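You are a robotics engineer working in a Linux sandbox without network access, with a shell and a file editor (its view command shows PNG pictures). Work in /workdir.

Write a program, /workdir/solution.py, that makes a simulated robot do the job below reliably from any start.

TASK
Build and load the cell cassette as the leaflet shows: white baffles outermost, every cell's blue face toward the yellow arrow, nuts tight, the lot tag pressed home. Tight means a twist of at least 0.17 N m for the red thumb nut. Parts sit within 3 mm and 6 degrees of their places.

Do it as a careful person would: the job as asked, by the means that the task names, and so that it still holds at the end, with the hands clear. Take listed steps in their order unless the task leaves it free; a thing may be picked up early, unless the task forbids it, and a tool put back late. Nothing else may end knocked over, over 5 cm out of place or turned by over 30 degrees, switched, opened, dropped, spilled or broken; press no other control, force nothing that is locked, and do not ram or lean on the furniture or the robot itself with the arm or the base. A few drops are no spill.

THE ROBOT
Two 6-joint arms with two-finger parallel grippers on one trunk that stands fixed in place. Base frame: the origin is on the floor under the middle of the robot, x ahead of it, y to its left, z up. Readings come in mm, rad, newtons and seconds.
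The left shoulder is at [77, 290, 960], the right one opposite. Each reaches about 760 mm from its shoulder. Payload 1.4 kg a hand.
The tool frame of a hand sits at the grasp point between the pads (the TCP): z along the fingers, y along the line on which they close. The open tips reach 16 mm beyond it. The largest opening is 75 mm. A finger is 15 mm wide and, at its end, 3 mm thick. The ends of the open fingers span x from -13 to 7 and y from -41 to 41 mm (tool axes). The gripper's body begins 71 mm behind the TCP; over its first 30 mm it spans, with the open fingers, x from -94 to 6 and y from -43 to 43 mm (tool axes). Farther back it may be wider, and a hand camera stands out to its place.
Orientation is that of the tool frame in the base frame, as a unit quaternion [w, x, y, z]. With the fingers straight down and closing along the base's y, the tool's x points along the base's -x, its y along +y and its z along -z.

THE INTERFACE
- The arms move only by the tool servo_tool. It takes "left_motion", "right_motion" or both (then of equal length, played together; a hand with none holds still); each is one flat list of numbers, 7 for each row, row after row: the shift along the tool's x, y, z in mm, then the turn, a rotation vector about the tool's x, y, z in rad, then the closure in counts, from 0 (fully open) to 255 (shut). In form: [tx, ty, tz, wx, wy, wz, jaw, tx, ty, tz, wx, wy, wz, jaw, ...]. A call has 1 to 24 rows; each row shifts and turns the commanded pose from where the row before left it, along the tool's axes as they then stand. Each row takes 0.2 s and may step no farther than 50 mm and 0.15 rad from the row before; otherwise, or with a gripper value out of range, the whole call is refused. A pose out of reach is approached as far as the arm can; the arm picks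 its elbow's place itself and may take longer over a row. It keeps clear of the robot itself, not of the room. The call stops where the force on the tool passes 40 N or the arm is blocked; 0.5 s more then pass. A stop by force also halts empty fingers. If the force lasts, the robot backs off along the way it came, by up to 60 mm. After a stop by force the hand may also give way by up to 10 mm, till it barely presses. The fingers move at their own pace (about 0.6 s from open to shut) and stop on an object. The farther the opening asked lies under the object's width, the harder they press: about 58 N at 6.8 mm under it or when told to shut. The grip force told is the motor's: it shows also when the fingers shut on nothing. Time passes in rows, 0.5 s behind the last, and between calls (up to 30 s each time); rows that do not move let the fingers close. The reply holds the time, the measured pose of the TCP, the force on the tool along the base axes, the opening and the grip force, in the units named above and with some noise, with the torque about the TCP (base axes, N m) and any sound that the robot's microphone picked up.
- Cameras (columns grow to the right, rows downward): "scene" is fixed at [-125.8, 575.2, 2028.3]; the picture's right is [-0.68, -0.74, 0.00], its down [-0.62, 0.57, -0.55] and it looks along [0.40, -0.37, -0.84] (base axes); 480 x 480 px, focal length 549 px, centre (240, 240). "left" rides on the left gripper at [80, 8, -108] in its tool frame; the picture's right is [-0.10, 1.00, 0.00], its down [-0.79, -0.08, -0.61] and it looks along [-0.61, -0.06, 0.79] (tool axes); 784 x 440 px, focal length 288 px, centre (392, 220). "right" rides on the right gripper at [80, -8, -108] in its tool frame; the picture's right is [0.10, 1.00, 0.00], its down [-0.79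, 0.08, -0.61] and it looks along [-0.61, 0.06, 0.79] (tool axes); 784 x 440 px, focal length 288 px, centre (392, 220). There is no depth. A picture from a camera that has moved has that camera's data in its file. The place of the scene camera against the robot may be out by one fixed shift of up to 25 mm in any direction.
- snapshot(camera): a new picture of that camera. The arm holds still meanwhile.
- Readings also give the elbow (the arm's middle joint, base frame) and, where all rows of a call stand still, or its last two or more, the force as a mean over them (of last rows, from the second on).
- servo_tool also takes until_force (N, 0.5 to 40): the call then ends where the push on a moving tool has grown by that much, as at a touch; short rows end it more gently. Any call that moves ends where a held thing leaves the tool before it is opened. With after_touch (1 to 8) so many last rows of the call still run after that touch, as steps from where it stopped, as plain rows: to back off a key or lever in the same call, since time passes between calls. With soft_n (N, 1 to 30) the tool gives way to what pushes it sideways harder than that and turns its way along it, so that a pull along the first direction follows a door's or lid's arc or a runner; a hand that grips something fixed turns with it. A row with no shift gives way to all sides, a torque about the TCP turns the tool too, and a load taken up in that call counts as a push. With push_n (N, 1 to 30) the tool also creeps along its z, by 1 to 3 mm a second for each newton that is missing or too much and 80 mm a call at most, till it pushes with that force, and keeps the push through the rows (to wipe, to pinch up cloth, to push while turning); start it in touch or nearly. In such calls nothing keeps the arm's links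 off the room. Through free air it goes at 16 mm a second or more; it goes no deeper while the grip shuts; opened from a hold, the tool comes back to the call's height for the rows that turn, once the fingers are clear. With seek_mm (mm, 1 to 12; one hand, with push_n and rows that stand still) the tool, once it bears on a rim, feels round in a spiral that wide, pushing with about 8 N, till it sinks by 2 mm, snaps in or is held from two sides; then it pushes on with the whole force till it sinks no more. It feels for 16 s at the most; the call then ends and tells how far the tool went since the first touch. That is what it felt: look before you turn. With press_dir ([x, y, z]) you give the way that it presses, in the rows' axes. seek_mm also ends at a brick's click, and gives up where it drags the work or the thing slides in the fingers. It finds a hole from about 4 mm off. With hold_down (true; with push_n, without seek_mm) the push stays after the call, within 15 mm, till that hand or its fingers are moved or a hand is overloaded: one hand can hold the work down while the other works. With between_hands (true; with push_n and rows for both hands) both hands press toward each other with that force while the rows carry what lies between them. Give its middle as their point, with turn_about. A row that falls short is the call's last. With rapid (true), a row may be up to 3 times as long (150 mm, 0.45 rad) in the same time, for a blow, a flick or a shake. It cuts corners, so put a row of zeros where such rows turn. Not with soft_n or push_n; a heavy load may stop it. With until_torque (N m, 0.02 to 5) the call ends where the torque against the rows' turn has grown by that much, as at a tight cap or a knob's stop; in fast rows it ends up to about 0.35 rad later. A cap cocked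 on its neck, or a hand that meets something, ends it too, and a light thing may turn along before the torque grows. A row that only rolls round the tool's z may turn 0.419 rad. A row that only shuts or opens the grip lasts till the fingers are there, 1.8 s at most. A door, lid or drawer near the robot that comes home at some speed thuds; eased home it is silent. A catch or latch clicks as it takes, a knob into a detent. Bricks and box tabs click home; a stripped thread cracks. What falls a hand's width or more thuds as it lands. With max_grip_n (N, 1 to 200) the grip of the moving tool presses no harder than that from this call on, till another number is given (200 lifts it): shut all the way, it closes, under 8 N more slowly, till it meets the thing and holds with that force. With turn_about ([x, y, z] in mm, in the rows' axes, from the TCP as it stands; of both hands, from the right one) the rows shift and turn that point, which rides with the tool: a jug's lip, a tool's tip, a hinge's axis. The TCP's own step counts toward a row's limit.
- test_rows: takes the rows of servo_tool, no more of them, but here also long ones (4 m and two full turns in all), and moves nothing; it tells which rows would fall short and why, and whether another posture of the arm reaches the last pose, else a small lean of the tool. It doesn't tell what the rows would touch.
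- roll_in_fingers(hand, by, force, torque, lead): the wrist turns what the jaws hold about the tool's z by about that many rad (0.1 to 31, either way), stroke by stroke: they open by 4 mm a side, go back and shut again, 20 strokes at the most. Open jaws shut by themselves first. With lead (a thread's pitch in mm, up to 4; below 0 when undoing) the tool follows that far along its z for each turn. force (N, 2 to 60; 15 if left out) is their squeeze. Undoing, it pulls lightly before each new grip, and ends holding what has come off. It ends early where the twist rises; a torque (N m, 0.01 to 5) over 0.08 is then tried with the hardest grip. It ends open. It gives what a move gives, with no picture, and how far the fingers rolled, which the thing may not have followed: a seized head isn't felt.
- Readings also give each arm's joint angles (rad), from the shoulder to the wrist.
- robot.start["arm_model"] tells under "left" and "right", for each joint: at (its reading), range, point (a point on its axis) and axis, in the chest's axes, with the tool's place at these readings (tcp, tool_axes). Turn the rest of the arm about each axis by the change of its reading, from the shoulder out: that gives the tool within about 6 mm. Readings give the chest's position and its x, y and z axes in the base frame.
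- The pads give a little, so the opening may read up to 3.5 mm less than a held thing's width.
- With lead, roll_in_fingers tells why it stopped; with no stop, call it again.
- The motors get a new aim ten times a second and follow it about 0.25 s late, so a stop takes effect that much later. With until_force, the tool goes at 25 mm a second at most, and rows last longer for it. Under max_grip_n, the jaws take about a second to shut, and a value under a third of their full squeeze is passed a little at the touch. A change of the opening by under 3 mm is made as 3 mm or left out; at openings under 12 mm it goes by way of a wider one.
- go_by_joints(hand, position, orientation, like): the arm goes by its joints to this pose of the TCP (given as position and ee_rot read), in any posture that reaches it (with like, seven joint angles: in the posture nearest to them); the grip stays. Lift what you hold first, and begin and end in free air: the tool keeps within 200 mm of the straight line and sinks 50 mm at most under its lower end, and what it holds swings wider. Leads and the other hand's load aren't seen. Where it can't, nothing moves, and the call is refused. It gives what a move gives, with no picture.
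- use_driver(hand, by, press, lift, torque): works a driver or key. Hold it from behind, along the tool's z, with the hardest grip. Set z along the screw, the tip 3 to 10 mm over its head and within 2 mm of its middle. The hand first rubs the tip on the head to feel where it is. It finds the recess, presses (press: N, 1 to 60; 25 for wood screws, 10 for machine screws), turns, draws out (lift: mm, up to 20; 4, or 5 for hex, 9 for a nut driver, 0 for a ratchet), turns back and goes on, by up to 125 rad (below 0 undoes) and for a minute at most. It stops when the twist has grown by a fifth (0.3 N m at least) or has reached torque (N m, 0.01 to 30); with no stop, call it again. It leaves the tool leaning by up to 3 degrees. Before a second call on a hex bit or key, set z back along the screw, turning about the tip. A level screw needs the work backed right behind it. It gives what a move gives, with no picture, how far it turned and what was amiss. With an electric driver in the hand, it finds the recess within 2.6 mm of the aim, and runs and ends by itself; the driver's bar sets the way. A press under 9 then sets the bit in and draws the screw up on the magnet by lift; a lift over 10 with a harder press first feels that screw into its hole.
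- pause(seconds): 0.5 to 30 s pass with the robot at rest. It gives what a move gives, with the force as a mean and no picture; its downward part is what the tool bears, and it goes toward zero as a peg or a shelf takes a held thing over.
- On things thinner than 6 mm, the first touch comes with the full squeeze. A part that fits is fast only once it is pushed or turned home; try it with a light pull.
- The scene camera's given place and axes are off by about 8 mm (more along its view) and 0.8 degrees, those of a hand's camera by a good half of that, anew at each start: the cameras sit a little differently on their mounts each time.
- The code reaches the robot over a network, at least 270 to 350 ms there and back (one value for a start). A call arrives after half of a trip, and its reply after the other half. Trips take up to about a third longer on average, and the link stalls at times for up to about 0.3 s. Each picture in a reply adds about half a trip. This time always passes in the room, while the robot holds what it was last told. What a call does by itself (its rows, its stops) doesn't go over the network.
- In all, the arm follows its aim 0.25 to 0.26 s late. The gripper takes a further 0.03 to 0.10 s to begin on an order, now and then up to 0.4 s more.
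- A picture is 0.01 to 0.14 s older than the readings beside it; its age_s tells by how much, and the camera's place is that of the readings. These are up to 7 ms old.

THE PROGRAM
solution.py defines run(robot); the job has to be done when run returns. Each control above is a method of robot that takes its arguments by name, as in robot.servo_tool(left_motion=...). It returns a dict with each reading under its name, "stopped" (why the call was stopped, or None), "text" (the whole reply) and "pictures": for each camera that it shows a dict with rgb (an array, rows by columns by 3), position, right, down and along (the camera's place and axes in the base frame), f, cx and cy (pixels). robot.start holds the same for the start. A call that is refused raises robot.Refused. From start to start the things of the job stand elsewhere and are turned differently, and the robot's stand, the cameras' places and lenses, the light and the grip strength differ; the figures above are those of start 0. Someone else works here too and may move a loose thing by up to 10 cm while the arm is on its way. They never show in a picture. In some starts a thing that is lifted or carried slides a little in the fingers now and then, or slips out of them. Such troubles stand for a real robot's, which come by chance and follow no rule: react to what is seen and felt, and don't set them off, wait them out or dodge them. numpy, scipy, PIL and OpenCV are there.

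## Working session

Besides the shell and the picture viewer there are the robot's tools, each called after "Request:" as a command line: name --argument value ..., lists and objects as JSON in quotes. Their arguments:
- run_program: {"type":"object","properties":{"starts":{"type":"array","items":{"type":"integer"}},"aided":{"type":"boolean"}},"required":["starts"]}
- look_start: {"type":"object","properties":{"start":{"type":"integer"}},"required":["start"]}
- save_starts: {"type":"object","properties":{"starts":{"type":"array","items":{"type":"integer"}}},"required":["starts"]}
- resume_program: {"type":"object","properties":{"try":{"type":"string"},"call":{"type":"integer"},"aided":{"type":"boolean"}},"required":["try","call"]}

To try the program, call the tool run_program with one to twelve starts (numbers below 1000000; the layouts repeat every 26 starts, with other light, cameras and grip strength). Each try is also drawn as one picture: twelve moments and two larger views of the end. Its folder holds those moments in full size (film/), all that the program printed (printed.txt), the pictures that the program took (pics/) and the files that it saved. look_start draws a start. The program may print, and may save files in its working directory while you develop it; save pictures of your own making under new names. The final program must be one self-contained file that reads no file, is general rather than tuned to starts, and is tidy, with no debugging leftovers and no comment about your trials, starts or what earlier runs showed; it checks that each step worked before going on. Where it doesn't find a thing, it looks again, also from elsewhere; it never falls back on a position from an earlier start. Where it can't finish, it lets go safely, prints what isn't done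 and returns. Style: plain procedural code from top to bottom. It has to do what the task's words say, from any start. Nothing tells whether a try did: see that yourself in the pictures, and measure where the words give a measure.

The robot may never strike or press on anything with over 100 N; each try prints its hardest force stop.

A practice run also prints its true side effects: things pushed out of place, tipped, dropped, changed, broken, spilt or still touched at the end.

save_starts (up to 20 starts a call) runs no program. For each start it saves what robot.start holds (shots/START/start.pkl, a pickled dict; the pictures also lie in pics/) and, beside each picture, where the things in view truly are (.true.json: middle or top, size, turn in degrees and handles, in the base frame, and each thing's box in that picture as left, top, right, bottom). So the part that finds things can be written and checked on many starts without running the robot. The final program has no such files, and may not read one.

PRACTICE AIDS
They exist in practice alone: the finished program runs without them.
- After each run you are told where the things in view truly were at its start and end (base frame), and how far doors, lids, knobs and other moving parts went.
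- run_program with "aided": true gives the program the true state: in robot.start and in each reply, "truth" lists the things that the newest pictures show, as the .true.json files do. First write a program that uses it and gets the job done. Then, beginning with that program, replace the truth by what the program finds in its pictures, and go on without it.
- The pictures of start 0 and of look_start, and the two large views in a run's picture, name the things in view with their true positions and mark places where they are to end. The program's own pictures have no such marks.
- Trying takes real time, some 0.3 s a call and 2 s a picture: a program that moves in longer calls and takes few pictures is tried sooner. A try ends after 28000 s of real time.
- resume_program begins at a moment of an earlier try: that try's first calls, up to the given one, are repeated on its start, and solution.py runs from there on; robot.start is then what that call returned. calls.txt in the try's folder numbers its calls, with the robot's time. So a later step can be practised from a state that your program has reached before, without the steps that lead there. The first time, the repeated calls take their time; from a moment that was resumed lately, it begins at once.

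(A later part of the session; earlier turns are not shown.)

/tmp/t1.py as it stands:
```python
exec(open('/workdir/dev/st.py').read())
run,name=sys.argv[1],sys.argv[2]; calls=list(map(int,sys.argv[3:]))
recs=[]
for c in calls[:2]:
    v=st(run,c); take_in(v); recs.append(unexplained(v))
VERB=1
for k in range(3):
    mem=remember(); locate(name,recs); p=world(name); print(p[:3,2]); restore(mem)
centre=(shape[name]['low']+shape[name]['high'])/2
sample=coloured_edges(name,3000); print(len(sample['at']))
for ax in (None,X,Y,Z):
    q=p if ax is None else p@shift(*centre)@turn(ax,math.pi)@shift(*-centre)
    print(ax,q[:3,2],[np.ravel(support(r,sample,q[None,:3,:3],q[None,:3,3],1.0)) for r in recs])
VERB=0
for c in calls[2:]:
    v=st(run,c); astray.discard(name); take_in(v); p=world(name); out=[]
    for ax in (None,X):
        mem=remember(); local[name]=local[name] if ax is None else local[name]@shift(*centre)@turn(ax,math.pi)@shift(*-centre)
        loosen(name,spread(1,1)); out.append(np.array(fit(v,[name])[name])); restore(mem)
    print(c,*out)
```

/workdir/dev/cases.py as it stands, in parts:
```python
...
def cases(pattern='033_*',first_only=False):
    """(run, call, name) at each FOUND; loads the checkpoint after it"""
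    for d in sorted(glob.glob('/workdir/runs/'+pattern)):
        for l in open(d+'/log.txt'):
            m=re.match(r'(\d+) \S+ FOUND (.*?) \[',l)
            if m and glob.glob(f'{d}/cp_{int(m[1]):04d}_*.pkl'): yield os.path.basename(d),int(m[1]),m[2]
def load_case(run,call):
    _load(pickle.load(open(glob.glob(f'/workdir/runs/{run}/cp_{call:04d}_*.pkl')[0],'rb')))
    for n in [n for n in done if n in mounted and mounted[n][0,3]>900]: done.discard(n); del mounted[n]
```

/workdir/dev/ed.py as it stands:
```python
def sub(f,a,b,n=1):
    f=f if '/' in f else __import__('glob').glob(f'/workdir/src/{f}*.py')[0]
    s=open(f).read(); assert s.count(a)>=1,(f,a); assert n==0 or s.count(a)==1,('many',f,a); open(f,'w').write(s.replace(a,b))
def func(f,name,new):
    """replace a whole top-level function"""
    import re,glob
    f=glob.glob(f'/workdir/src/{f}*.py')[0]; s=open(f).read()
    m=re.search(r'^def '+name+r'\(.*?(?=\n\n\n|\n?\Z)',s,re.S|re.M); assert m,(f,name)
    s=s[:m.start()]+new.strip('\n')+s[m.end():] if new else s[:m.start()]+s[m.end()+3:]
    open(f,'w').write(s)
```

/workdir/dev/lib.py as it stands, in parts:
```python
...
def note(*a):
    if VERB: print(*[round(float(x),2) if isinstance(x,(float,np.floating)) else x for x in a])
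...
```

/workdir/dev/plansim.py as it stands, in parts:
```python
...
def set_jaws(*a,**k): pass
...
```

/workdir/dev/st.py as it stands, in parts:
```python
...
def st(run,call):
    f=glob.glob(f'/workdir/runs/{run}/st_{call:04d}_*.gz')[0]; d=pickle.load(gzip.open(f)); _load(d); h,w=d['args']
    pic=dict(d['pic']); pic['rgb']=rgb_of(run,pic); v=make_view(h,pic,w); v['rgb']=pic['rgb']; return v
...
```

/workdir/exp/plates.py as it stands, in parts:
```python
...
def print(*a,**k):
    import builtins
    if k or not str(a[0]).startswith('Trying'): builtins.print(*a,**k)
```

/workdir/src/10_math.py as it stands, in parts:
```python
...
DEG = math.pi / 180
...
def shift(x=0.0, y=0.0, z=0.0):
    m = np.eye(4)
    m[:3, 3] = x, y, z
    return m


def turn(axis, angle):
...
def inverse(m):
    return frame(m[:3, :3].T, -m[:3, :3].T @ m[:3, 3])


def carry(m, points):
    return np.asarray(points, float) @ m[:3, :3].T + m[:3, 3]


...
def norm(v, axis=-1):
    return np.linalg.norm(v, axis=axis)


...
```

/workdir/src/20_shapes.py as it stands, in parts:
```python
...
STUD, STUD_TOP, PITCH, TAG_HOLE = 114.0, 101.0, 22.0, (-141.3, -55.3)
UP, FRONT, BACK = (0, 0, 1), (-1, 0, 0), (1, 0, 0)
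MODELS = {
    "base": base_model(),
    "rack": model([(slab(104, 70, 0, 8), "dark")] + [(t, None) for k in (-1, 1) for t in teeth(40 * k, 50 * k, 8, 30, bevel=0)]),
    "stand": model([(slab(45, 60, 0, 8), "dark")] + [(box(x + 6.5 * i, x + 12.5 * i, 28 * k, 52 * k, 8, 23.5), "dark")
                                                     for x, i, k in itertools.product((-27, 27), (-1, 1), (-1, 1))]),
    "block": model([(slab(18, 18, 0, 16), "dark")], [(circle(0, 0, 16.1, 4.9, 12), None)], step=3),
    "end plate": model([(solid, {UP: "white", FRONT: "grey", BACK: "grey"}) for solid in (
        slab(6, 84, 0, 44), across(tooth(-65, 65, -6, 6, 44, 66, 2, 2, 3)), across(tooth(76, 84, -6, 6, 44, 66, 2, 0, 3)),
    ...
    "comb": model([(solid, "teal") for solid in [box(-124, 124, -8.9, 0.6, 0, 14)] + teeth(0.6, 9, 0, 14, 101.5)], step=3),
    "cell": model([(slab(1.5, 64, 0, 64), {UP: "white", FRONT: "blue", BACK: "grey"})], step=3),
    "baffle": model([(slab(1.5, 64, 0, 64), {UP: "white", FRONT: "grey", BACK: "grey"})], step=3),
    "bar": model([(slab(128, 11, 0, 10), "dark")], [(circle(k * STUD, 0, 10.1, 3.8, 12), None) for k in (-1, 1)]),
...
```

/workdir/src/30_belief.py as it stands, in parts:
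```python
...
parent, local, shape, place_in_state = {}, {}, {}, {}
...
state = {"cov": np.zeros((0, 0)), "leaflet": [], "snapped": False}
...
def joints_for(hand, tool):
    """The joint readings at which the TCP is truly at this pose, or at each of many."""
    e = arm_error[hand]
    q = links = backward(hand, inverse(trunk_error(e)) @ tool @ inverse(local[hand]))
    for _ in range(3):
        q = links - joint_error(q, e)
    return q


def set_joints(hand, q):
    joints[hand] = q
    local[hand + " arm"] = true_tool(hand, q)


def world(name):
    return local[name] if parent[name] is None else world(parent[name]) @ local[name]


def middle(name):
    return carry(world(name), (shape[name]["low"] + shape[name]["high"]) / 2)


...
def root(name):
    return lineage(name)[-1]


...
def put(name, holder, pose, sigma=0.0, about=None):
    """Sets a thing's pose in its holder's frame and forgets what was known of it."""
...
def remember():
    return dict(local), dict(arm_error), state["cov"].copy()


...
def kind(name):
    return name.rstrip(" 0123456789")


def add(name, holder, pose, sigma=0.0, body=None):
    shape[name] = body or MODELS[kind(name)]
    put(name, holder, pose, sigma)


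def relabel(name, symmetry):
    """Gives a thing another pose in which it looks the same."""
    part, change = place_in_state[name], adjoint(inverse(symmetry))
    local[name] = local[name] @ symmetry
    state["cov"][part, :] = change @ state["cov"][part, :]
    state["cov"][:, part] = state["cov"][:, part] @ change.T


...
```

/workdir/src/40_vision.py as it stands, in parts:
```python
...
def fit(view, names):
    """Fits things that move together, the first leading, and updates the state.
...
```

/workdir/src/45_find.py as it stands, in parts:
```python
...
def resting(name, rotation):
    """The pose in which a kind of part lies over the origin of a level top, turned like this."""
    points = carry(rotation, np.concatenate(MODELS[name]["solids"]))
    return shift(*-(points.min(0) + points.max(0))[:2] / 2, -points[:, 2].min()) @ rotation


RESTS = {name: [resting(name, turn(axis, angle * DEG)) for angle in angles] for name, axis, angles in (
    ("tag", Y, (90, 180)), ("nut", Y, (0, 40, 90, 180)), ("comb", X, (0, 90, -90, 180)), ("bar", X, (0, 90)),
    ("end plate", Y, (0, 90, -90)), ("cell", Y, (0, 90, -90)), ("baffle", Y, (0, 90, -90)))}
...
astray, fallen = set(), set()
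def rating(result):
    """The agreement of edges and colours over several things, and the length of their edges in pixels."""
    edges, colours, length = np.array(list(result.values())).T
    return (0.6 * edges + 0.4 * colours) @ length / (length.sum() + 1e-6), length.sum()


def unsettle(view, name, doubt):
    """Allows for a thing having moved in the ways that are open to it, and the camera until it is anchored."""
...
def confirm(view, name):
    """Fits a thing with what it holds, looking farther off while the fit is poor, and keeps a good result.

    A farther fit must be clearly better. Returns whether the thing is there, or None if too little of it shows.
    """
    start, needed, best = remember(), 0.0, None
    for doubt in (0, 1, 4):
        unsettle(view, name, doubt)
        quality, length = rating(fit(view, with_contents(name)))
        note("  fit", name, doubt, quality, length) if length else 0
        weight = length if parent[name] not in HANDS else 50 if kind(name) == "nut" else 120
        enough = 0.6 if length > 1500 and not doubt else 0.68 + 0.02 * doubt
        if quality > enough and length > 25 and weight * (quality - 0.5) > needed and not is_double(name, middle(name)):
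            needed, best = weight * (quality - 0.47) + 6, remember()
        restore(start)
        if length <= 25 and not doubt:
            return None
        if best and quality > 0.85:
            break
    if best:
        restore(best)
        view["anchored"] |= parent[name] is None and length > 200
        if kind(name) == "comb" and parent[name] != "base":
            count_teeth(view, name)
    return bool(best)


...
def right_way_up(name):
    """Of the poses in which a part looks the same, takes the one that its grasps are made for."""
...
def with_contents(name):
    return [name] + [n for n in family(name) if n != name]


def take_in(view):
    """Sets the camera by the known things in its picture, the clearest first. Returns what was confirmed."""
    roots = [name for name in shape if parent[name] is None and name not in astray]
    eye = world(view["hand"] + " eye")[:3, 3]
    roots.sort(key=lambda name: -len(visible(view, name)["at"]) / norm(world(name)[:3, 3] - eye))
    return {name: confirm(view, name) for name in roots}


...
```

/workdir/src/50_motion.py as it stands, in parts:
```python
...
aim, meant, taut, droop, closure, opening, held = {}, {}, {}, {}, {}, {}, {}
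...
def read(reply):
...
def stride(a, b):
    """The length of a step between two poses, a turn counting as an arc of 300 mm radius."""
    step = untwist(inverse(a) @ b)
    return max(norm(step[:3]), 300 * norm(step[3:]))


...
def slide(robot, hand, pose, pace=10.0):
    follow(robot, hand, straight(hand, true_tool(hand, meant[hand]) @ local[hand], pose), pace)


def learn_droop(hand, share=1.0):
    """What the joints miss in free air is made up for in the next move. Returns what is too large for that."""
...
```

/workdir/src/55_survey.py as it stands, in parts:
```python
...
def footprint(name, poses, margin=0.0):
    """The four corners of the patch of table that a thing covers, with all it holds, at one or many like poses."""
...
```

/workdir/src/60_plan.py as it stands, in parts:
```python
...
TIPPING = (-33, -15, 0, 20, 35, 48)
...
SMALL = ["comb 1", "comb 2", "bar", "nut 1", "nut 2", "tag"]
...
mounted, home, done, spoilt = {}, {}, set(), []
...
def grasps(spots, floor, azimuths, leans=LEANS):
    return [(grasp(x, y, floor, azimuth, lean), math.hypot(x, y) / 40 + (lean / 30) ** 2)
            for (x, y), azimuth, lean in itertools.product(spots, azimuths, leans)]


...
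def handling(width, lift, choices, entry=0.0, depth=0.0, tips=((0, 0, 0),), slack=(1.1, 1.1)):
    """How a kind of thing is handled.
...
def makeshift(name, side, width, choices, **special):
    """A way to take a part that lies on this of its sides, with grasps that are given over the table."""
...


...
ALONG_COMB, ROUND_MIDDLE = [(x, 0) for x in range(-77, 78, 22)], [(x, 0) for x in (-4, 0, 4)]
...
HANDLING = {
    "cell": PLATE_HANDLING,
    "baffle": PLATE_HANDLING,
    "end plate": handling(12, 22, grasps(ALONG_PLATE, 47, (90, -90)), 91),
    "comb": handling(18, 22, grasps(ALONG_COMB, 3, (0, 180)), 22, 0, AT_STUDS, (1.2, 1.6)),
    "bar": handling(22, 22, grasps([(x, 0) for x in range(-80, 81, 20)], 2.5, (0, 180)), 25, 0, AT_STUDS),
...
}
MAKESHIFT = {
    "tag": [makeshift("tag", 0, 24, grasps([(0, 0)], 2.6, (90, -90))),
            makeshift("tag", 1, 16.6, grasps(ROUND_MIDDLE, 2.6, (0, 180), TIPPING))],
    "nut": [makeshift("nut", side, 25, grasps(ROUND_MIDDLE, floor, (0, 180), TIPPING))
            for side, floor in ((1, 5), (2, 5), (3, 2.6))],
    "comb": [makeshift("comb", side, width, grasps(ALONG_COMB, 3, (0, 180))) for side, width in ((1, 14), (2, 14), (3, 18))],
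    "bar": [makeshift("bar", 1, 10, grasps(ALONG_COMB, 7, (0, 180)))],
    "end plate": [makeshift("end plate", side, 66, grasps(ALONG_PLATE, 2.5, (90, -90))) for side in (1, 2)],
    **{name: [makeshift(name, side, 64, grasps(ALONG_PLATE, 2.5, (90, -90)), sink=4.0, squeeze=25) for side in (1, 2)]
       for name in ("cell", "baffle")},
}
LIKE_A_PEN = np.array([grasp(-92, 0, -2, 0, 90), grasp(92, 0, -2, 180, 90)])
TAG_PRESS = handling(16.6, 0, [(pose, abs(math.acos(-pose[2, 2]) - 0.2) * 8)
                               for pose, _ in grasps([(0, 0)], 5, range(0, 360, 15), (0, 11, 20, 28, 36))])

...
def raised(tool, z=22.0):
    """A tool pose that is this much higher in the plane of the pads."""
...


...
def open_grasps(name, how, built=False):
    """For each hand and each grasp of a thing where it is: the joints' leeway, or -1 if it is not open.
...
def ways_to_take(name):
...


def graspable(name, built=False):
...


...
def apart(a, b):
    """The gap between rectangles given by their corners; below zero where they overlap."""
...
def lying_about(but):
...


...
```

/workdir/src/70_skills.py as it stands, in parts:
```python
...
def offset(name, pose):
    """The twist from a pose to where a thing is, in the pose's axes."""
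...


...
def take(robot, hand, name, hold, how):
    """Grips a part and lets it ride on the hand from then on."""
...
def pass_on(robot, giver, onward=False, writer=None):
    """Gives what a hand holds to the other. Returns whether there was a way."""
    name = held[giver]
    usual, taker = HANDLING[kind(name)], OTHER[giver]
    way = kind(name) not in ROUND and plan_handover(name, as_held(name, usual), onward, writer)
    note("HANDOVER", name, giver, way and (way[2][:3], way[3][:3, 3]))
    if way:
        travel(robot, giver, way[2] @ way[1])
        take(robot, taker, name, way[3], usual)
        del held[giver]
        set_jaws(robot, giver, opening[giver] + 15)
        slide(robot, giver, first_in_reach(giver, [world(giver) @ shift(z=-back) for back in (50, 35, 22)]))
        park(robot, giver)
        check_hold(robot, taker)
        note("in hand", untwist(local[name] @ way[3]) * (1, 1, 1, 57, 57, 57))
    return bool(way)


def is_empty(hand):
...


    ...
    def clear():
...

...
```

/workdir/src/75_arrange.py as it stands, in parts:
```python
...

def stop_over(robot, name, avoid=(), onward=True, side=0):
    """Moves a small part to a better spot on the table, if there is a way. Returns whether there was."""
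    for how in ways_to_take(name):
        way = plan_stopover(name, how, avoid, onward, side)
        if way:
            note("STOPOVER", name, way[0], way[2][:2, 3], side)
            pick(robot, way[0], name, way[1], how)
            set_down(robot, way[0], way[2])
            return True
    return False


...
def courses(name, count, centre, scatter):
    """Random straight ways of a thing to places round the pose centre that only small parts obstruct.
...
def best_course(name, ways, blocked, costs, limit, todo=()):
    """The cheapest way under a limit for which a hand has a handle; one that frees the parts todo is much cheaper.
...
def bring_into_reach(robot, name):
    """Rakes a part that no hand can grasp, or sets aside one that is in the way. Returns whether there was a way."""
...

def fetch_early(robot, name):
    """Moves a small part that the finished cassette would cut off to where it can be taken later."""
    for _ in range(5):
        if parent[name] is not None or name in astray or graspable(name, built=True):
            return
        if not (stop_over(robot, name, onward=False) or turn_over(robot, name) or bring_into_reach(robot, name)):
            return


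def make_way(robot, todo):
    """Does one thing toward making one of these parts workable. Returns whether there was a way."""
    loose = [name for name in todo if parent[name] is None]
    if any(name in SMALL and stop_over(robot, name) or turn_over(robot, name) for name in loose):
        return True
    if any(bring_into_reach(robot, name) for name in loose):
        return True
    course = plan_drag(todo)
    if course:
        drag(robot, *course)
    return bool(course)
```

```bash
cd /workdir; cat src/80_job.py; cat exp/plates.py; ls /tmp/t1.py; cat dev/ed.py
```

```text
# ---------------------------------------------------------------- the job

def put_back(robot, hand, name):
    """Puts a held part back into the slot that it came from. Returns whether that is in reach."""
    holder, pose = home[name]

    def above(z):
        return shift(z=z) @ world(holder) @ pose @ inverse(local[name])

    if ease(hand, above(0), 44) <= 0:
        return False
    heights = [z for z in (72, 58, 44, 26) if ease(hand, above(z)) > 0]
    travel(robot, hand, above(heights[0]))
    for z in heights:
        check_hold(robot, hand, holder)
        arrive(robot, hand, above(z), 0.8, 3)
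    lower(robot, hand, name, inverse(world("base")) @ world(holder) @ pose)
    release(robot, hand, holder, pose)
    return True


def put_away(robot, hand):
    """Frees a hand: what it holds goes back to its slot, or down on the table."""
    name = held[hand]
    if name in home and held_as_usual(name) and put_back(robot, hand, name):
        return
    how, sides = as_held(name, HANDLING[kind(name)]), range(len(RESTS[kind(name)]))
    way = next(filter(None, (plan_stopover(name, how, (), False, side) for side in sides)), None)
    if way or held_as_usual(name) or not pass_on(robot, hand):
        set_down(robot, hand, way[2] if way else grounded(name))
    else:
        put_away(robot, OTHER[hand])


def empty_hands(robot):
    for hand in list(held):
        put_away(robot, hand)


def check_seat(robot, hand, name, seat):
    """Counts a part as mounted if it is seen in its seat."""
    if not in_seat(name, seat):
        look_from_side(robot, hand, name)
    if in_seat(name, seat):
        mounted[name] = seat
        if not HANDLING[kind(name)]["depth"]:
            put(name, "base", seat @ shift(*misses(name, seat).mean(0)[:2]), spread((0.4, 0.4, 0.15), 0.3))


def transfer(robot, name, hand, hold, seat):
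    note("TRANSFER", name, hand, seat[:3, 3], (world(name) @ hold)[:3, 2])
    if hand not in held:
        pick(robot, hand, name, hold, HANDLING[kind(name)])
    if not insert(robot, hand, name, seat):
        put_away(robot, hand)
    elif release(robot, hand, "base", shift(z=max(0, height(name, seat))) @ seat):
        check_seat(robot, hand, name, seat)


def fasten(robot, name):
    """Presses the tag home or tightens a nut. Returns whether the part is finished."""
    if name == "tag":
        return press_home(robot)
    return kind(name) != "nut" or tighten(robot, name, *best_stroke(world(name)))


def nearest_seat(name):
    return min(seats(name).reshape(-1, 4, 4), key=lambda seat: stride(world("base") @ seat, world(name)))


def miss_part(name):
    """Notes that a part has slipped out. If it was over a seat or its own slot, it will be sought there first."""
    places = [("base", shift(z=HANDLING[kind(name)]["depth"]) @ nearest_seat(name))] + [home.get(name)] * (name in home)
    for holder, pose in places:
        miss = offset(name, world(holder) @ pose)
        if norm(miss[:2]) < 6 and norm(miss[3:]) < 0.3:
            put(name, holder, pose, spread(1.0, 0.7))
            astray.add(name)
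            return
    lose(name)


def search_poses(name):
    """Hands and tool poses from which to look for a thing: first round its last place, then all over the table."""
    yield from itertools.islice(viewpoints(name, 130), 4 if name in fallen else 2)
    for hand, lookout in itertools.product(sorted(HANDS, key=lambda h: -SIDE[h] * world(name)[1, 3]), LOOKOUTS):
        yield hand, near_lookout(hand, lookout, 1)


def seek(robot, name):
    """Looks for a thing that has gone. A part that stands nowhere is taken to have fallen."""
    if parent[name] is not None:
        if inspect(robot, name):
            astray.discard(name)
            if parent[name] == "base":
                check_seat(robot, state["view"]["hand"], name, nearest_seat(name))
            return
        lose(name)
    records, last = [], world(name)
    for hand, tool in search_poses(name):
        park(robot, OTHER[hand])
        travel(robot, hand, tool)
        if look(robot, hand)[name]:
            return
        if name in fallen:
            records.append(unexplained(state["view"]))
            if len(records) > 1 and locate(name, records[-6:]):
                astray.discard(name)
                if inspect(robot, name, needed=2 if len(records) < 5 else 1):
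                    note("FOUND", name, middle(name), world(name)[2, :3])
                    return
                put(name, None, last)
                astray.add(name)
                records.append(unexplained(state["view"]))
    if kind(name) in RESTS:
        fallen.add(name)


def recover(robot):
    """After a mishap: gives up what has slipped out, opens hands that carry nothing, and lifts the low ones."""
    for hand in HANDS:
        if hand in held and is_empty(hand):
            miss_part(held.pop(hand))
        if world(hand)[2, 3] < TABLE + (190 if hand in held else 110):
            if hand not in held and closure[hand] == counts(0):
                set_jaws(robot, hand, opening[hand] + 14)
            rise = max([z for z in range(10, 101, 10) if ease(hand, shift(z=z) @ world(hand)) > 0], default=10)
            slide(robot, hand, shift(z=rise) @ world(hand))


def mount_next(robot, todo):
    """Mounts one of these parts, or does one thing toward that. Returns whether there was a way."""
    if todo == ["tag"]:
        examine(robot, "tag")
    way = choose(todo)
    if way:
        transfer(robot, *way)
    return bool(way) or make_way(robot, todo)


def advance(robot, todo):
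    """Does the next piece of work on the parts that a step of the leaflet still needs, a stray one first."""
    lost = astray & {"base", *todo, *map(root, todo), *fallen}
    seated = [name for name in todo if name in mounted]
    lying = [name for name in todo if parent[name] == "base" or name in fallen and parent[name] is None]
    if set(held.values()) - set(todo):
        empty_hands(robot)
    elif lost:
        seek(robot, lost.pop())
    elif held:
        (hand, name), = held.items()
        way = held_as_usual(name) and choose([name])
        if way:
            transfer(robot, *way)
        elif not pass_on(robot, hand, held_as_usual(name)):
            put_away(robot, hand)
    elif seated:
        if (kind(seated[0]) == "nut" or seated == ["tag"] and not state["snapped"]) and not workable(seated):
            if not make_way(robot, seated):
                raise RuntimeError("no way to fasten " + seated[0])
        elif fasten(robot, seated[0]):
            done.add(seated[0])
    elif not any(mount_next(robot, names) for names in (lying, [name for name in todo if name not in lying]) if names):
        raise RuntimeError("no way to mount " + todo[0])


def attempt(robot, action, *arguments):
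    try:
        action(robot, *arguments)
    except LookupError as trouble:
        print("Trying again:", trouble)
        note("TROUBLE", trouble)
        with contextlib.suppress(LookupError):
            recover(robot)


def work(robot):
    wake(robot)
    survey(robot)
    checkpoint("survey")
    for step in STEPS:
        for name in SMALL * (step != ["tag"]):
            attempt(robot, fetch_early, name)
            attempt(robot, empty_hands)
        for _ in range(3 * (step == ["bar"])):
            attempt(robot, return_rack)
            attempt(robot, empty_hands)
        for _ in range(5 * len(step) + 12):
            todo = [name for name in step if name not in done]
            if todo:
                attempt(robot, advance, todo)
                checkpoint(todo[0])
        if not done.issuperset(step):
            raise RuntimeError("too many attempts")


def run(robot):
    try:
        work(robot)
    except (RuntimeError, LookupError) as trouble:
        print("Giving up:", trouble)
    for hand in HANDS:
        with contextlib.suppress(LookupError):
            if hand in held:
                put_away(robot, hand)
            park(robot, hand)
    missing = [name for step in STEPS for name in step if name not in done]
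    print("Not done: " + ", ".join(missing) if missing else "The cassette is built and loaded.")
# practice-only test of the recovery: lets go of plates on purpose
_travel=travel; _adv=advance; _insert=insert; CAP=2100
_inj={'arm':False,'had':set(),'t':{},'aside':0}; _dr=np.random.default_rng()
del STEPS[5:]; del STEPS[0]
def insert(robot,hand,name,seat):
    if name not in _inj['had'] and (name in PLATES or name=='end plate 2'): _inj['had'].add(name); _inj['arm']=True
    return _insert(robot,hand,name,seat)
def travel(robot,hand,pose):
    if _inj['arm'] and hand in held:
        _inj['arm']=False; end=joints_in_reach(hand,pose)
        if needs_room(hand,end): park(robot,OTHER[hand])
        way=densified(np.array([meant[hand],*route(hand,end)]))
        follow(robot,hand,way[:max(2,int(len(way)*_dr.uniform(.15,.85)))]); note('DROPPING',held[hand],middle(held[hand]))
        _inj['t'][held[hand]]=state['reply']['time_s']
        set_jaws(robot,hand,opening[hand]+8); set_jaws(robot,hand,0); rest(robot,hand); raise LookupError('let go')
    _travel(robot,hand,pose)
def fetch_early(robot,name): pass
def advance(robot,todo):
    n=([n for n in todo if n in fallen] or todo)[0]
    try:
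        if state['reply']['time_s']-_inj['t'].get(n,1e9)>450 and not held and n not in mounted: raise RuntimeError('slow')
        _adv(robot,todo)
    except RuntimeError as e:
        checkpoint('skip'); note('SKIP',n,e); mounted[n]=shift(999); done.add(n)
        if n in astray: put(n,None,shift(3000)); astray.discard(n)
_tr=trace
def trace(view,label=''):
    _tr(view,label)
    for t in (state.get('truth') or []) if isinstance(state.get('truth'),list) else []:
        if any(k in t['name'] for k in ('solar','baffle','end plate')) and (t.get('tilt') or 0)>8 and (key:=str(np.round(np.array(t['centre'])/3))) not in _inj['had']:
            _inj['had'].add(key); note('   LIES',t['name'][:12],t['centre'],t['yaw'],t.get('tilt'))
def print(*a,**k):
    import builtins
    if k or not str(a[0]).startswith('Trying'): builtins.print(*a,**k)
/tmp/t1.py
def sub(f,a,b,n=1):
    f=f if '/' in f else __import__('glob').glob(f'/workdir/src/{f}*.py')[0]
    s=open(f).read(); assert s.count(a)>=1,(f,a); assert n==0 or s.count(a)==1,('many',f,a); open(f,'w').write(s.replace(a,b))
def func(f,name,new):
    """replace a whole top-level function"""
    import re,glob
    f=glob.glob(f'/workdir/src/{f}*.py')[0]; s=open(f).read()
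    m=re.search(r'^def '+name+r'\(.*?(?=\n\n\n|\n?\Z)',s,re.S|re.M); assert m,(f,name)
    s=s[:m.start()]+new.strip('\n')+s[m.end():] if new else s[:m.start()]+s[m.end()+3:]
    open(f,'w').write(s)
```

```bash
cd /workdir; cat dev/cases.py; cat /tmp/t1.py; cat dev/st.py; du -sh runs/* | sort -h | tail -3; ls runs/033_start80 | head -8; du -sh runs/033_start80/pics
```

```text
exec(open('/workdir/dev/st.py').read())
import re
def cases(pattern='033_*',first_only=False):
    """(run, call, name) at each FOUND; loads the checkpoint after it"""
    for d in sorted(glob.glob('/workdir/runs/'+pattern)):
        for l in open(d+'/log.txt'):
            m=re.match(r'(\d+) \S+ FOUND (.*?) \[',l)
            if m and glob.glob(f'{d}/cp_{int(m[1]):04d}_*.pkl'): yield os.path.basename(d),int(m[1]),m[2]
def load_case(run,call):
    _load(pickle.load(open(glob.glob(f'/workdir/runs/{run}/cp_{call:04d}_*.pkl')[0],'rb')))
    for n in [n for n in done if n in mounted and mounted[n][0,3]>900]: done.discard(n); del mounted[n]
exec(open('/workdir/dev/st.py').read())
run,name=sys.argv[1],sys.argv[2]; calls=list(map(int,sys.argv[3:]))
recs=[]
for c in calls[:2]:
    v=st(run,c); take_in(v); recs.append(unexplained(v))
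VERB=1
for k in range(3):
    mem=remember(); locate(name,recs); p=world(name); print(p[:3,2]); restore(mem)
centre=(shape[name]['low']+shape[name]['high'])/2
sample=coloured_edges(name,3000); print(len(sample['at']))
for ax in (None,X,Y,Z):
    q=p if ax is None else p@shift(*centre)@turn(ax,math.pi)@shift(*-centre)
    print(ax,q[:3,2],[np.ravel(support(r,sample,q[None,:3,:3],q[None,:3,3],1.0)) for r in recs])
VERB=0
for c in calls[2:]:
    v=st(run,c); astray.discard(name); take_in(v); p=world(name); out=[]
    for ax in (None,X):
        mem=remember(); local[name]=local[name] if ax is None else local[name]@shift(*centre)@turn(ax,math.pi)@shift(*-centre)
        loosen(name,spread(1,1)); out.append(np.array(fit(v,[name])[name])); restore(mem)
    print(c,*out)
import glob,pickle,gzip,sys,time,os,json
_src=''.join(open(f).read() for f in sorted(glob.glob('/workdir/src/*.py')))
exec(compile(_src,'src','exec'))
_h=open('/workdir/dev/hooks.py').read()
exec(_h[_h.index('_EXTRA'):_h.index('def checkpoint')]); exec(open('/workdir/dev/lib.py').read().split('\n',2)[2])
def cp(run,label):
    _load(pickle.load(open(sorted(glob.glob(f'/workdir/runs/{run}/cp_*_{label}.pkl'))[-1],'rb')))
    state.setdefault('rack',world('rack'))
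    if 'table' not in state:
        c=np.concatenate([footprint(n,world(n)) for n in THINGS]); state['table']=c.min(0),c.max(0)
_J={}
def rgb_of(run,pic):
    if run not in _J: _J[run]=[(f,json.load(open(f))) for f in sorted(glob.glob(f'/workdir/runs/{run}/pics/*t.json'))]
    f=min(_J[run],key=lambda fj:norm(np.array(fj[1]['position'])-pic['position'])+100*norm(np.array(fj[1]['along'])-pic['along']))[0]
    return cv2.imread(f[:-4]+'png')[...,::-1].copy()
def st(run,call):
    f=glob.glob(f'/workdir/runs/{run}/st_{call:04d}_*.gz')[0]; d=pickle.load(gzip.open(f)); _load(d); h,w=d['args']
    pic=dict(d['pic']); pic['rgb']=rgb_of(run,pic); v=make_view(h,pic,w); v['rgb']=pic['rgb']; return v
def where(n):
    m=level(n,world(n)); return (*m[:2,3].round().astype(int).tolist(),round(heading(m)/DEG))
227M	runs/033_start101
236M	runs/033_start87
266M	runs/033_start90
calls.txt
cp_0020_survey.pkl
cp_0033_endplate1.pkl
cp_0042_endplate1.pkl
cp_0051_endplate1.pkl
cp_0059_endplate1.pkl
cp_0063_endplate1.pkl
cp_0067_endplate1.pkl
19M	runs/033_start80/pics
```

```bash
cd /workdir; export OMP_NUM_THREADS=1 OPENBLAS_NUM_THREADS=1; cat > /tmp/e1.py <<'EOF'
exec(open('/workdir/dev/ed.py').read())
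sub('20','UP, FRONT, BACK = (0, 0, 1), (-1, 0, 0), (1, 0, 0)\n','''UP, UNDER, FRONT, BACK = (0, 0, 1), (0, 0, -1), (-1, 0, 0), (1, 0, 0)
PALE = {UP: "white", UNDER: "white", FRONT: "grey", BACK: "grey"}
''')
sub('20','(solid, {UP: "white", FRONT: "grey", BACK: "grey"})','(solid, PALE)')
sub('20','{UP: "white", FRONT: "blue", BACK: "grey"}','{**PALE, FRONT: "blue"}')
sub('20','{UP: "white", FRONT: "grey", BACK: "grey"})], step=3)','PALE)], step=3)')
func('45','confirm','''
def half_turns(name):
    """The turns about its middle that leave a part's outer box where it is."""
    centre = shift(*(shape[name]["low"] + shape[name]["high"]) / 2)
    return [centre @ turn(axis, math.pi) @ inverse(centre) for axis in (X, Y, Z)]


def confirm(view, name):
    """Fits a thing with what it holds, looking farther off while the fit is poor, and keeps a good result.

    A fallen part may also lie the other way round. Each later fit must be clearly better. Returns
    whether the thing is there, or None if too little of it shows.
    """
    start, needed, best = remember(), 0.0, None
    flips = half_turns(name) if name in fallen and parent[name] is None else []
    for doubt, flip in [(0, None), (1, None)] + [(1, flip) for flip in flips] + [(4, None)]:
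        if flip is not None:
            relabel(name, flip)
            right_way_up(name)
        unsettle(view, name, doubt)
        quality, length = rating(fit(view, with_contents(name)))
        note("  fit", name, doubt, flip is not None, quality, length) if length else 0
''' + open('/workdir/src/45_find.py').read().split('''note("  fit", name, doubt, quality, length) if length else 0\n''')[1].split('\n\n\n')[0])
EOF
python /tmp/e1.py; sed -n '/^def half_turns/,/^def taken_pixels/p' src/45_find.py; cat > /tmp/t2.py <<'EOF'
exec(open('/workdir/dev/st.py').read())
run,name=sys.argv[1],sys.argv[2]; calls=list(map(int,sys.argv[3:]))
VERB=1
for c in calls:
    v=st(run,c); VERB=0; astray.add(name); take_in(v); astray.discard(name); VERB=1; print(c,world(name)[:3,2]); print(confirm(v,name),world(name)[:3,2])
EOF
timeout 200 python /tmp/t1.py 033_start80 "end plate 2" 36 38 | head -8; timeout 200 python /tmp/t2.py 033_start80 "end plate 2" 40 42 44
```

```text
def half_turns(name):
    """The turns about its middle that leave a part's outer box where it is."""
    centre = shift(*(shape[name]["low"] + shape[name]["high"]) / 2)
    return [centre @ turn(axis, math.pi) @ inverse(centre) for axis in (X, Y, Z)]


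def confirm(view, name):
    """Fits a thing with what it holds, looking farther off while the fit is poor, and keeps a good result.

    A fallen part may also lie the other way round. Each later fit must be clearly better. Returns
    whether the thing is there, or None if too little of it shows.
    """
    start, needed, best = remember(), 0.0, None
    flips = half_turns(name) if name in fallen and parent[name] is None else []
    for doubt, flip in [(0, None), (1, None)] + [(1, flip) for flip in flips] + [(4, None)]:
        if flip is not None:
            relabel(name, flip)
            right_way_up(name)
        unsettle(view, name, doubt)
        quality, length = rating(fit(view, with_contents(name)))
        note("  fit", name, doubt, flip is not None, quality, length) if length else 0
        weight = length if parent[name] not in HANDS else 50 if kind(name) == "nut" else 120
        enough = 0.6 if length > 1500 and not doubt else 0.68 + 0.02 * doubt
        if quality > enough and length > 25 and weight * (quality - 0.5) > needed and not is_double(name, middle(name)):
            needed, best = weight * (quality - 0.47) + 6, remember()
        restore(start)
        if length <= 25 and not doubt:
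            return None
        if best and quality > 0.85:
            break
    if best:
        restore(best)
        view["anchored"] |= parent[name] is None and length > 200
        if kind(name) == "comb" and parent[name] != "base":
            count_teeth(view, name)
    return bool(best)


def taken_pixels(view, but):
LOCATE end plate 2 [508.13 277.2  760.91] [ 1.   -0.    0.02] [0.48 0.44] [0.86 0.87]
[ 0.54 -0.84  0.02]
LOCATE end plate 2 [507.9  277.31 760.92] [ 1.   -0.03  0.01] [0.46 0.44] [0.77 0.86]
[ 0.56 -0.83  0.01]
LOCATE end plate 2 [507.82 277.11 761.12] [-1.    0.02  0.02] [0.48 0.43] [0.84 0.88]
[ 0.55 -0.84  0.02]
608
None [ 0.55 -0.84  0.02] [array([0.46, 0.39]), array([0.42, 0.37])]
40 [-0.54  0.84 -0.03]
  fit end plate 2 0 False 0.75 944.95
  fit end plate 2 1 False 0.74 944.88
  fit end plate 2 1 True 0.97 879.95
True [ 0.54 -0.84  0.06]
42 [-0.54  0.84 -0.06]
  fit end plate 2 0 False 0.78 838.43
  fit end plate 2 1 False 0.77 778.1
  fit end plate 2 1 True 0.96 849.9
True [ 0.54 -0.84 -0.  ]
44 [-0.54  0.84 -0.02]
  fit end plate 2 0 False 0.75 852.42
  fit end plate 2 1 False 0.75 852.84
  fit end plate 2 1 True 0.93 835.92
True [ 0.54 -0.84  0.  ]
```

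```bash
cd /workdir; export OMP_NUM_THREADS=1 OPENBLAS_NUM_THREADS=1; cat > /tmp/e2.py <<'EOF'
exec(open('/workdir/dev/ed.py').read())
sub('70','''        take(robot, taker, name, way[3], usual)
        del held[giver]''','''        try:
            take(robot, taker, name, way[3], usual)
        except LookupError:
            if is_empty(giver):
                raise
            set_jaws(robot, taker, usual["jaws"])
            return False
        del held[giver]''')
sub('70','"""Gives what a hand holds to the other. Returns whether there was a way."""','"""Gives what a hand holds to the other. Returns whether that was done."""')
EOF
python /tmp/e2.py; cat > /tmp/t3.py <<'EOF'
exec(open('/workdir/dev/cases.py').read())
def fam(name):
    k=kind(name); ep=k=='end plate'; w=12 if ep else 3; out={}
    out['usual']=[HANDLING[k]]
    out['mk']=ways_to_take(name)[1:]
    W=[(0,y) for y in range(-60,61,15)]
    near=lambda hs:[h for h in hs if world(name)[2,:3]@h['rest'][2,:3]>0.64]
    out['mk+']=near([makeshift(k,s,66 if ep else 64,grasps(W,5.5,(90,-90))) for s in (1,2)])
    out['ends']=[handling(w,22,grasps([(0,-58),(0,58)],49,(90,-90),(-60,-45,-30,-15,0,15,30,45,60,75)))]
    rim=[]
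    for a in (90,-90,180):
        rest=resting(k,turn(X,a*DEG)); top=carry(rest,shape[name]['skin'])[:,2].max()
        ch=grasps([(0,y) for y in ((-24,-12,0,12,24) if a!=180 else range(-60,61,20))],top-15,(90,-90))
        rim.append(dict(handling(w,22,[(inverse(rest)@p,c) for p,c in ch]),rest=rest))
    out['rim']=near(rim); out['rim*']=rim
    return out
for run,call,name in cases():
    load_case(run,call)
    if parent[name] is not None: continue
    r={k:sum(int((s>0).sum()) for h in hs for s in open_grasps(name,h).values()) for k,hs in fam(name).items()}
    if r['usual']+r['mk']<8:
        near=sorted((round(float(apart(*(footprint(n,world(n)) for n in (name,o))))),o) for o in lying_about(name))[:2]
        print(run[9:],call,name,middle(name).round(),world(name)[2,:3].round(2),*r.values(),near)
EOF
timeout 500 python /tmp/t3.py
```

```text
101 211 baffle 1 [ 639. -176.  753.] [-1.   -0.02  0.08] 0 0 0 0 0 0 [(-20, 'rack'), (62, 'base')]
101 410 cell 4 [ 479. -207.  795.] [ 0.34 -0.01  0.94] 0 0 0 0 0 0 [(-69, 'rack'), (35, 'base')]
101 454 cell 4 [ 479. -207.  796.] [0.31 0.   0.95] 0 0 0 0 0 0 [(-67, 'rack'), (35, 'base')]
101 516 cell 4 [ 475. -204.  794.] [ 0.18 -0.01  0.98] 0 0 0 0 0 0 [(-59, 'rack'), (36, 'base')]
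103 290 baffle 2 [ 530. -159.  795.] [ 0.27 -0.06  0.96] 3 0 0 1 0 0 [(-106, 'rack'), (31, 'base')]
103 473 cell 6 [477. -26. 809.] [-0.4  -0.58  0.71] 6 0 0 4 0 47 [(-73, 'base'), (22, 'rack')]
103 526 cell 3 [491. -75. 771.] [0.31 0.   0.95] 0 0 0 0 0 0 [(-10, 'base'), (4, 'baffle 2')]
103 718 cell 5 [ 604. -244.  799.] [ 0.2  -0.27  0.94] 3 0 0 0 0 0 [(-76, 'rack'), (67, 'baffle 2')]
78 385 cell 7 [ 311. -149.  747.] [-0.98 -0.09  0.16] 0 5 5 0 0 0 [(-16, 'bar'), (-3, 'rack')]
78 456 cell 6 [ 463. -123.  750.] [-1.    0.02  0.03] 0 0 0 0 0 0 [(-21, 'rack'), (-8, 'base')]
78 516 cell 4 [489.  25. 762.] [ 1.   -0.    0.01] 0 0 0 0 0 0 [(-131, 'base'), (54, 'cell 6')]
78 612 cell 4 [481.  31. 761.] [ 1.  0. -0.] 0 0 2 0 0 0 [(-132, 'base'), (71, 'cell 6')]
79 229 baffle 1 [ 446. -184.  798.] [ 0.55 -0.82  0.13] 0 0 0 0 47 51 [(-31, 'base'), (-2, 'rack')]
79 252 baffle 2 [ 549. -259.  790.] [-0.7  -0.21  0.68] 2 0 0 6 0 0 [(-66, 'rack'), (21, 'base')]
79 389 cell 4 [ 488. -212.  769.] [-0.33 -0.    0.94] 6 0 0 2 0 0 [(-13, 'rack'), (12, 'baffle 1')]
79 451 cell 3 [ 490. -175.  769.] [0.15 0.12 0.98] 2 0 0 0 0 0 [(-36, 'baffle 1'), (-12, 'base')]
79 528 cell 3 [ 504. -186.  764.] [0.67 0.   0.74] 0 0 0 0 0 0 [(-28, 'baffle 1'), (0, 'rack')]
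79 604 cell 1 [ 411. -211.  766.] [0.84 0.   0.54] 0 0 0 0 0 0 [(-51, 'baffle 1'), (-20, 'rack')]
79 697 cell 7 [ 352. -284.  758.] [0.87 0.   0.5 ] 0 0 12 0 0 0 [(-38, 'rack'), (-13, 'cell 1')]
82 366 cell 3 [ 451. -137.  779.] [-0.16  0.04  0.99] 0 0 0 0 0 0 [(-13, 'rack'), (58, 'base')]Traceback (most recent call last):
  File "/tmp/t3.py", line 20, in <module>
    r={k:sum(int((s>0).sum()) for h in hs for s in open_grasps(name,h).values()) for k,hs in fam(name).items()}
                                                                                             ~~~^^^^^^
  File "/tmp/t3.py", line 8, in fam
    out['mk+']=near([makeshift(k,s,66 if ep else 64,grasps(W,5.5,(90,-90))) for s in (1,2)])
                     ~~~~~~~~~^^^^^^^^^^^^^^^^^^^^^^^^^^^^^^^^^^^^^^^^^^^^^
  File "src", line 1596, in makeshift
IndexError: list index out of range
```

```bash
cd /workdir; export OMP_NUM_THREADS=1 OPENBLAS_NUM_THREADS=1; sed -i "s/if parent\[name\] is not None: continue/if parent[name] is not None or kind(name) not in ('cell','baffle','end plate') or int(run[9:]) in (101,103,78,79): continue/" /tmp/t3.py; timeout 500 python /tmp/t3.py
```

```text
82 366 cell 3 [ 451. -137.  779.] [-0.16  0.04  0.99] 0 0 0 0 0 0 [(-13, 'rack'), (58, 'base')]
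82 427 cell 7 [463. -94. 797.] [-0.56 -0.76  0.33] 0 0 0 0 22 22 [(-66, 'rack'), (-33, 'cell 3')]
82 449 cell 4 [ 589. -111.  786.] [-0.67 -0.49  0.56] 0 2 7 0 0 0 [(-77, 'rack'), (10, 'base')]
82 523 cell 6 [ 493. -105.  791.] [0.69 0.   0.72] 4 0 0 0 0 0 [(-60, 'rack'), (-46, 'cell 3')]
82 553 cell 6 [490. -43. 777.] [0.06 0.3  0.95] 7 0 0 0 0 0 [(-61, 'base'), (-15, 'rack')]
82 579 cell 6 [460. -75. 791.] [0.44 0.01 0.9 ] 3 0 0 0 0 0 [(-32, 'cell 7'), (-27, 'base')]
84 294 baffle 2 [ 333. -220.  751.] [0.99 0.07 0.14] 0 0 0 0 0 0 [(-31, 'nut 1'), (-5, 'rack')]
84 386 cell 2 [ 304. -111.  783.] [-0.07  0.01  1.  ] 0 0 0 0 0 0 [(-13, 'base'), (26, 'baffle 2')]
84 468 cell 2 [ 332. -218.  743.] [ 1.   -0.03  0.05] 0 0 0 0 0 0 [(-78, 'baffle 2'), (-31, 'nut 1')]
84 608 cell 4 [ 402. -318.  782.] [0.53 0.06 0.84] 0 0 0 0 0 0 [(-80, 'rack'), (-32, 'cell 2')]
84 643 cell 5 [ 381. -200.  750.] [0.99 0.1  0.07] 0 5 9 0 0 0 [(-55, 'baffle 2'), (-29, 'cell 2')]
84 658 cell 4 [ 396. -320.  783.] [ 0.38 -0.07  0.92] 0 0 0 0 0 0 [(-69, 'rack'), (-31, 'cell 2')]
85 43 end plate 2 [503. 269. 756.] [-0.95  0.    0.32] 0 0 0 0 0 0 [(-16, 'base'), (1, 'comb 2')]
85 102 end plate 2 [501. 266. 746.] [-1.  0.  0.] 0 0 0 0 0 0 [(1, 'comb 2'), (15, 'base')]
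87 43 end plate 2 [597. 324. 746.] [-1.  0. -0.] 0 0 0 0 0 0 [(0, 'stand'), (1, 'comb 2')]
88 323 baffle 1 [ 525. -132.  791.] [-0.68 -0.38  0.63] 0 0 0 0 0 0 [(-59, 'rack'), (-32, 'base')]
88 512 cell 7 [ 512. -104.  743.] [-0.97  0.22  0.02] 0 0 0 0 0 0 [(-30, 'base'), (-17, 'rack')]
88 765 cell 5 [ 357. -106.  751.] [ 0.95 -0.    0.3 ] 0 0 163 0 0 0 [(-26, 'nut 1'), (21, 'rack')]
```

```bash
cd /workdir; export OMP_NUM_THREADS=1 OPENBLAS_NUM_THREADS=1; cat > /tmp/e3.py <<'EOF'
exec(open('/workdir/dev/ed.py').read())
func('60','makeshift','''
def makeshift(rest, width, choices, **special):
    """A way to take a part that rests about like this, with grasps that are given over the table."""
    return dict(handling(width, 22, [(inverse(rest) @ pose, cost) for pose, cost in choices]), rest=rest, **special)


def plate_makeshifts(name, floor, **special):
    """Ways to take a plate: by its edges where it lies flat, by its faces where it stands on a wrong edge."""
    thick, length, tall = MODELS[name]["high"] - MODELS[name]["low"]
    spots = [(0, y) for y in range(-60, 61, 15)]
    return [makeshift(rest, tall, grasps(spots, floor, (90, -90)), **special) for rest in RESTS[name][1:]] \\
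        + [makeshift(resting(name, turn(X, angle * DEG)), thick, grasps(along, top - 15, (90, -90)))
           for angle, along, top in ((90, spots[3:6], length), (-90, spots[3:6], length), (180, spots, tall))]
''')
s=open('/workdir/src/60_plan.py').read()
a=s.index('MAKESHIFT = {'); b=s.index('LIKE_A_PEN =')
s=s[:a]+'''MAKESHIFT = {
    "tag": [makeshift(RESTS["tag"][0], 24, grasps([(0, 0)], 2.6, (90, -90))),
            makeshift(RESTS["tag"][1], 16.6, grasps(ROUND_MIDDLE, 2.6, (0, 180), TIPPING))],
    "nut": [makeshift(rest, 25, grasps(ROUND_MIDDLE, floor, (0, 180), TIPPING))
            for rest, floor in zip(RESTS["nut"][1:], (5, 5, 2.6))],
    "comb": [makeshift(rest, width, grasps(ALONG_COMB, 3, (0, 180))) for rest, width in zip(RESTS["comb"][1:], (14, 14, 18))],
    "bar": [makeshift(RESTS["bar"][1], 10, grasps(ALONG_COMB, 7, (0, 180)))],
    "end plate": plate_makeshifts("end plate", 4),
    "cell": plate_makeshifts("cell", 5.5, sink=7.0, squeeze=25),
    "baffle": plate_makeshifts("baffle", 5.5, sink=7.0, squeeze=25),
}
AT_THE_ENDS = {"comb": [handling(9.5, 22, grasps([(-116, -4.1), (116, -4.1)], 3, (0, 180)))],
               "bar": [handling(22, 22, grasps([(-116, 0), (116, 0)], 2.5, (0, 180)))]}
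'''+s[b:]
open('/workdir/src/60_plan.py','w').write(s)
sub('70','''    for _ in range(3):
        slide(robot, hand, raised(tool, -how["sink"]), 7)
        note("at grasp", name, offset(hand, tool) * (1, 1, 1, 57, 57, 57), state["reply"][hand + "_ft_force"])
        if norm(offset(hand, raised(tool, -how["sink"] * 0.8))[:3]) < 3:
            break
        learn_droop(hand, 0.6)
    if norm(offset(hand, tool)[:3]) < 7:
''','''    for _ in range(3):
        slide(robot, hand, raised(tool, -how["sink"]), 7)
        miss = norm(offset(hand, raised(tool, -0.8 * how["sink"]))[:3])
        note("at grasp", name, offset(hand, tool) * (1, 1, 1, 57, 57, 57), state["reply"][hand + "_ft_force"])
        if miss < 3:
            break
        learn_droop(hand, 0.6)
    if miss < 7:
''')
sub('75','''def stop_over(robot, name, avoid=(), onward=True, side=0):
    """Moves a small part to a better spot on the table, if there is a way. Returns whether there was."""
    for how in ways_to_take(name):''','''def stop_over(robot, name, avoid=(), onward=True, side=0, more_ways=()):
    """Moves a small part to a better spot on the table, if there is a way. Returns whether there was."""
    for how in [*ways_to_take(name), *more_ways]:''')
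sub('75','def fetch_early(robot, name):','''def clear_round(robot, name):
    """Moves the nearest neighbour away from a fallen part that is hemmed in. Returns whether there was a way."""
    patch, centre = footprint(name, world(name)), footprint(name, world(name)).mean(0)
    gaps = {other: apart(patch, footprint(other, world(other))) for other in lying_about(name)}
    for other in sorted((other for other in gaps if gaps[other] < 30), key=gaps.get):
        moved = other in SMALL and stop_over(robot, other, [footprint(name, world(name), 90)], False,
                                             more_ways=AT_THE_ENDS.get(kind(other), ()))
        if other in ("base", "rack") and apart(centre + (patch - centre) / 10, footprint(other, world(other))) > -25:
            ways, blocked = courses(other, 300, world(other), (70, 70, 0.3))
            gained = np.minimum(apart(patch, footprint(other, ways[:, -1])), 50) - gaps[other]
            far = np.array([stride(world(other), goal) for goal in ways[:, -1]])
            moved = best_course(other, ways, blocked, far / 40 - gained / 10, -1)[1]
            if moved:
                drag(robot, *moved)
        if moved:
            note("CLEARED", name, other)
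            astray.add(name)
            return True
    return False


def fetch_early(robot, name):''')
sub('75','''    if any(bring_into_reach(robot, name) for name in loose):
        return True
''','''    if any(bring_into_reach(robot, name) for name in loose):
        return True
    if any(clear_round(robot, name) for name in loose if name in fallen and not graspable(name)):
        return True
''')
EOF
python /tmp/e3.py; cat > /tmp/t4.py <<'EOF'
exec(open('/workdir/dev/cases.py').read())
acts=[]
def pick(robot,hand,name,hold,how): acts.append(('pick',name,hand,how['width'],hold[:3,3].round().tolist())); state['p']=name
def set_down(robot,hand,spot): put(state['p'],None,spot)
def drag(robot,way,blockers,handle,hand,hold):
    n=root(handle); acts.append(('drag',n,handle,hand,round(stride(world(n),way[-1])),blockers)); put(n,None,way[-1])
    for b in blockers: put(b,None,shift(3000))
for run,call,name in cases():
    load_case(run,call)
    if parent[name] is not None or graspable(name): continue
    t=time.time(); acts.clear()
    for k in range(3):
        if not clear_round(None,name) or graspable(name): break
    print(run[9:],call,name,acts,graspable(name),round(time.time()-t),flush=True)
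EOF
timeout 560 python /tmp/t4.py
```

```text
101 211 baffle 1 [('drag', 'rack', 'rack', 'right', 76, [])] True 2
101 410 cell 4 [] False 0
101 454 cell 4 [] False 0
101 516 cell 4 [] False 0
103 526 cell 3 [('drag', 'base', 'end plate 1', 'left', 58, [])] True 3
78 456 cell 6 [('drag', 'rack', 'rack', 'right', 69, [])] True 2
78 516 cell 4 [] False 0
79 528 cell 3 [('drag', 'rack', 'rack', 'right', 52, ['bar']), ('drag', 'base', 'end plate 1', 'left', 35, [])] True 4
79 604 cell 1 [('drag', 'rack', 'rack', 'right', 68, ['bar'])] True 2
82 366 cell 3 [('drag', 'rack', 'rack', 'right', 73, [])] True 1
84 294 baffle 2 [('drag', 'rack', 'rack', 'right', 64, []), ('drag', 'base', 'end plate 2', 'right', 39, [])] True 15
84 386 cell 2 [('drag', 'base', 'end plate 2', 'right', 69, [])] True 4
84 468 cell 2 [('drag', 'rack', 'rack', 'right', 54, ['bar'])] True 7
84 608 cell 4 [] False 0
84 658 cell 4 [] False 0
85 43 end plate 2 [('drag', 'base', 'base', 'left', 58, []), ('pick', 'comb 2', 'left', 9.5, [-117.0, -4.0, 19.0])] False 5
85 102 end plate 2 [('pick', 'comb 2', 'left', 9.5, [-117.0, -4.0, 19.0])] True 3
87 43 end plate 2 [('pick', 'comb 2', 'left', 18, [72.0, 0.0, 19.0])] True 1
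87 63 comb 2 [('pick', 'comb 1', 'left', 18, [-12.0, 0.0, 19.0])] False 1
88 323 baffle 1 [('drag', 'rack', 'rack', 'right', 119, ['bar'])] True 3
88 512 cell 7 [('drag', 'base', 'end plate 1', 'left', 85, []), ('drag', 'rack', 'rack', 'right', 63, ['nut 2', 'bar'])] True 4
```

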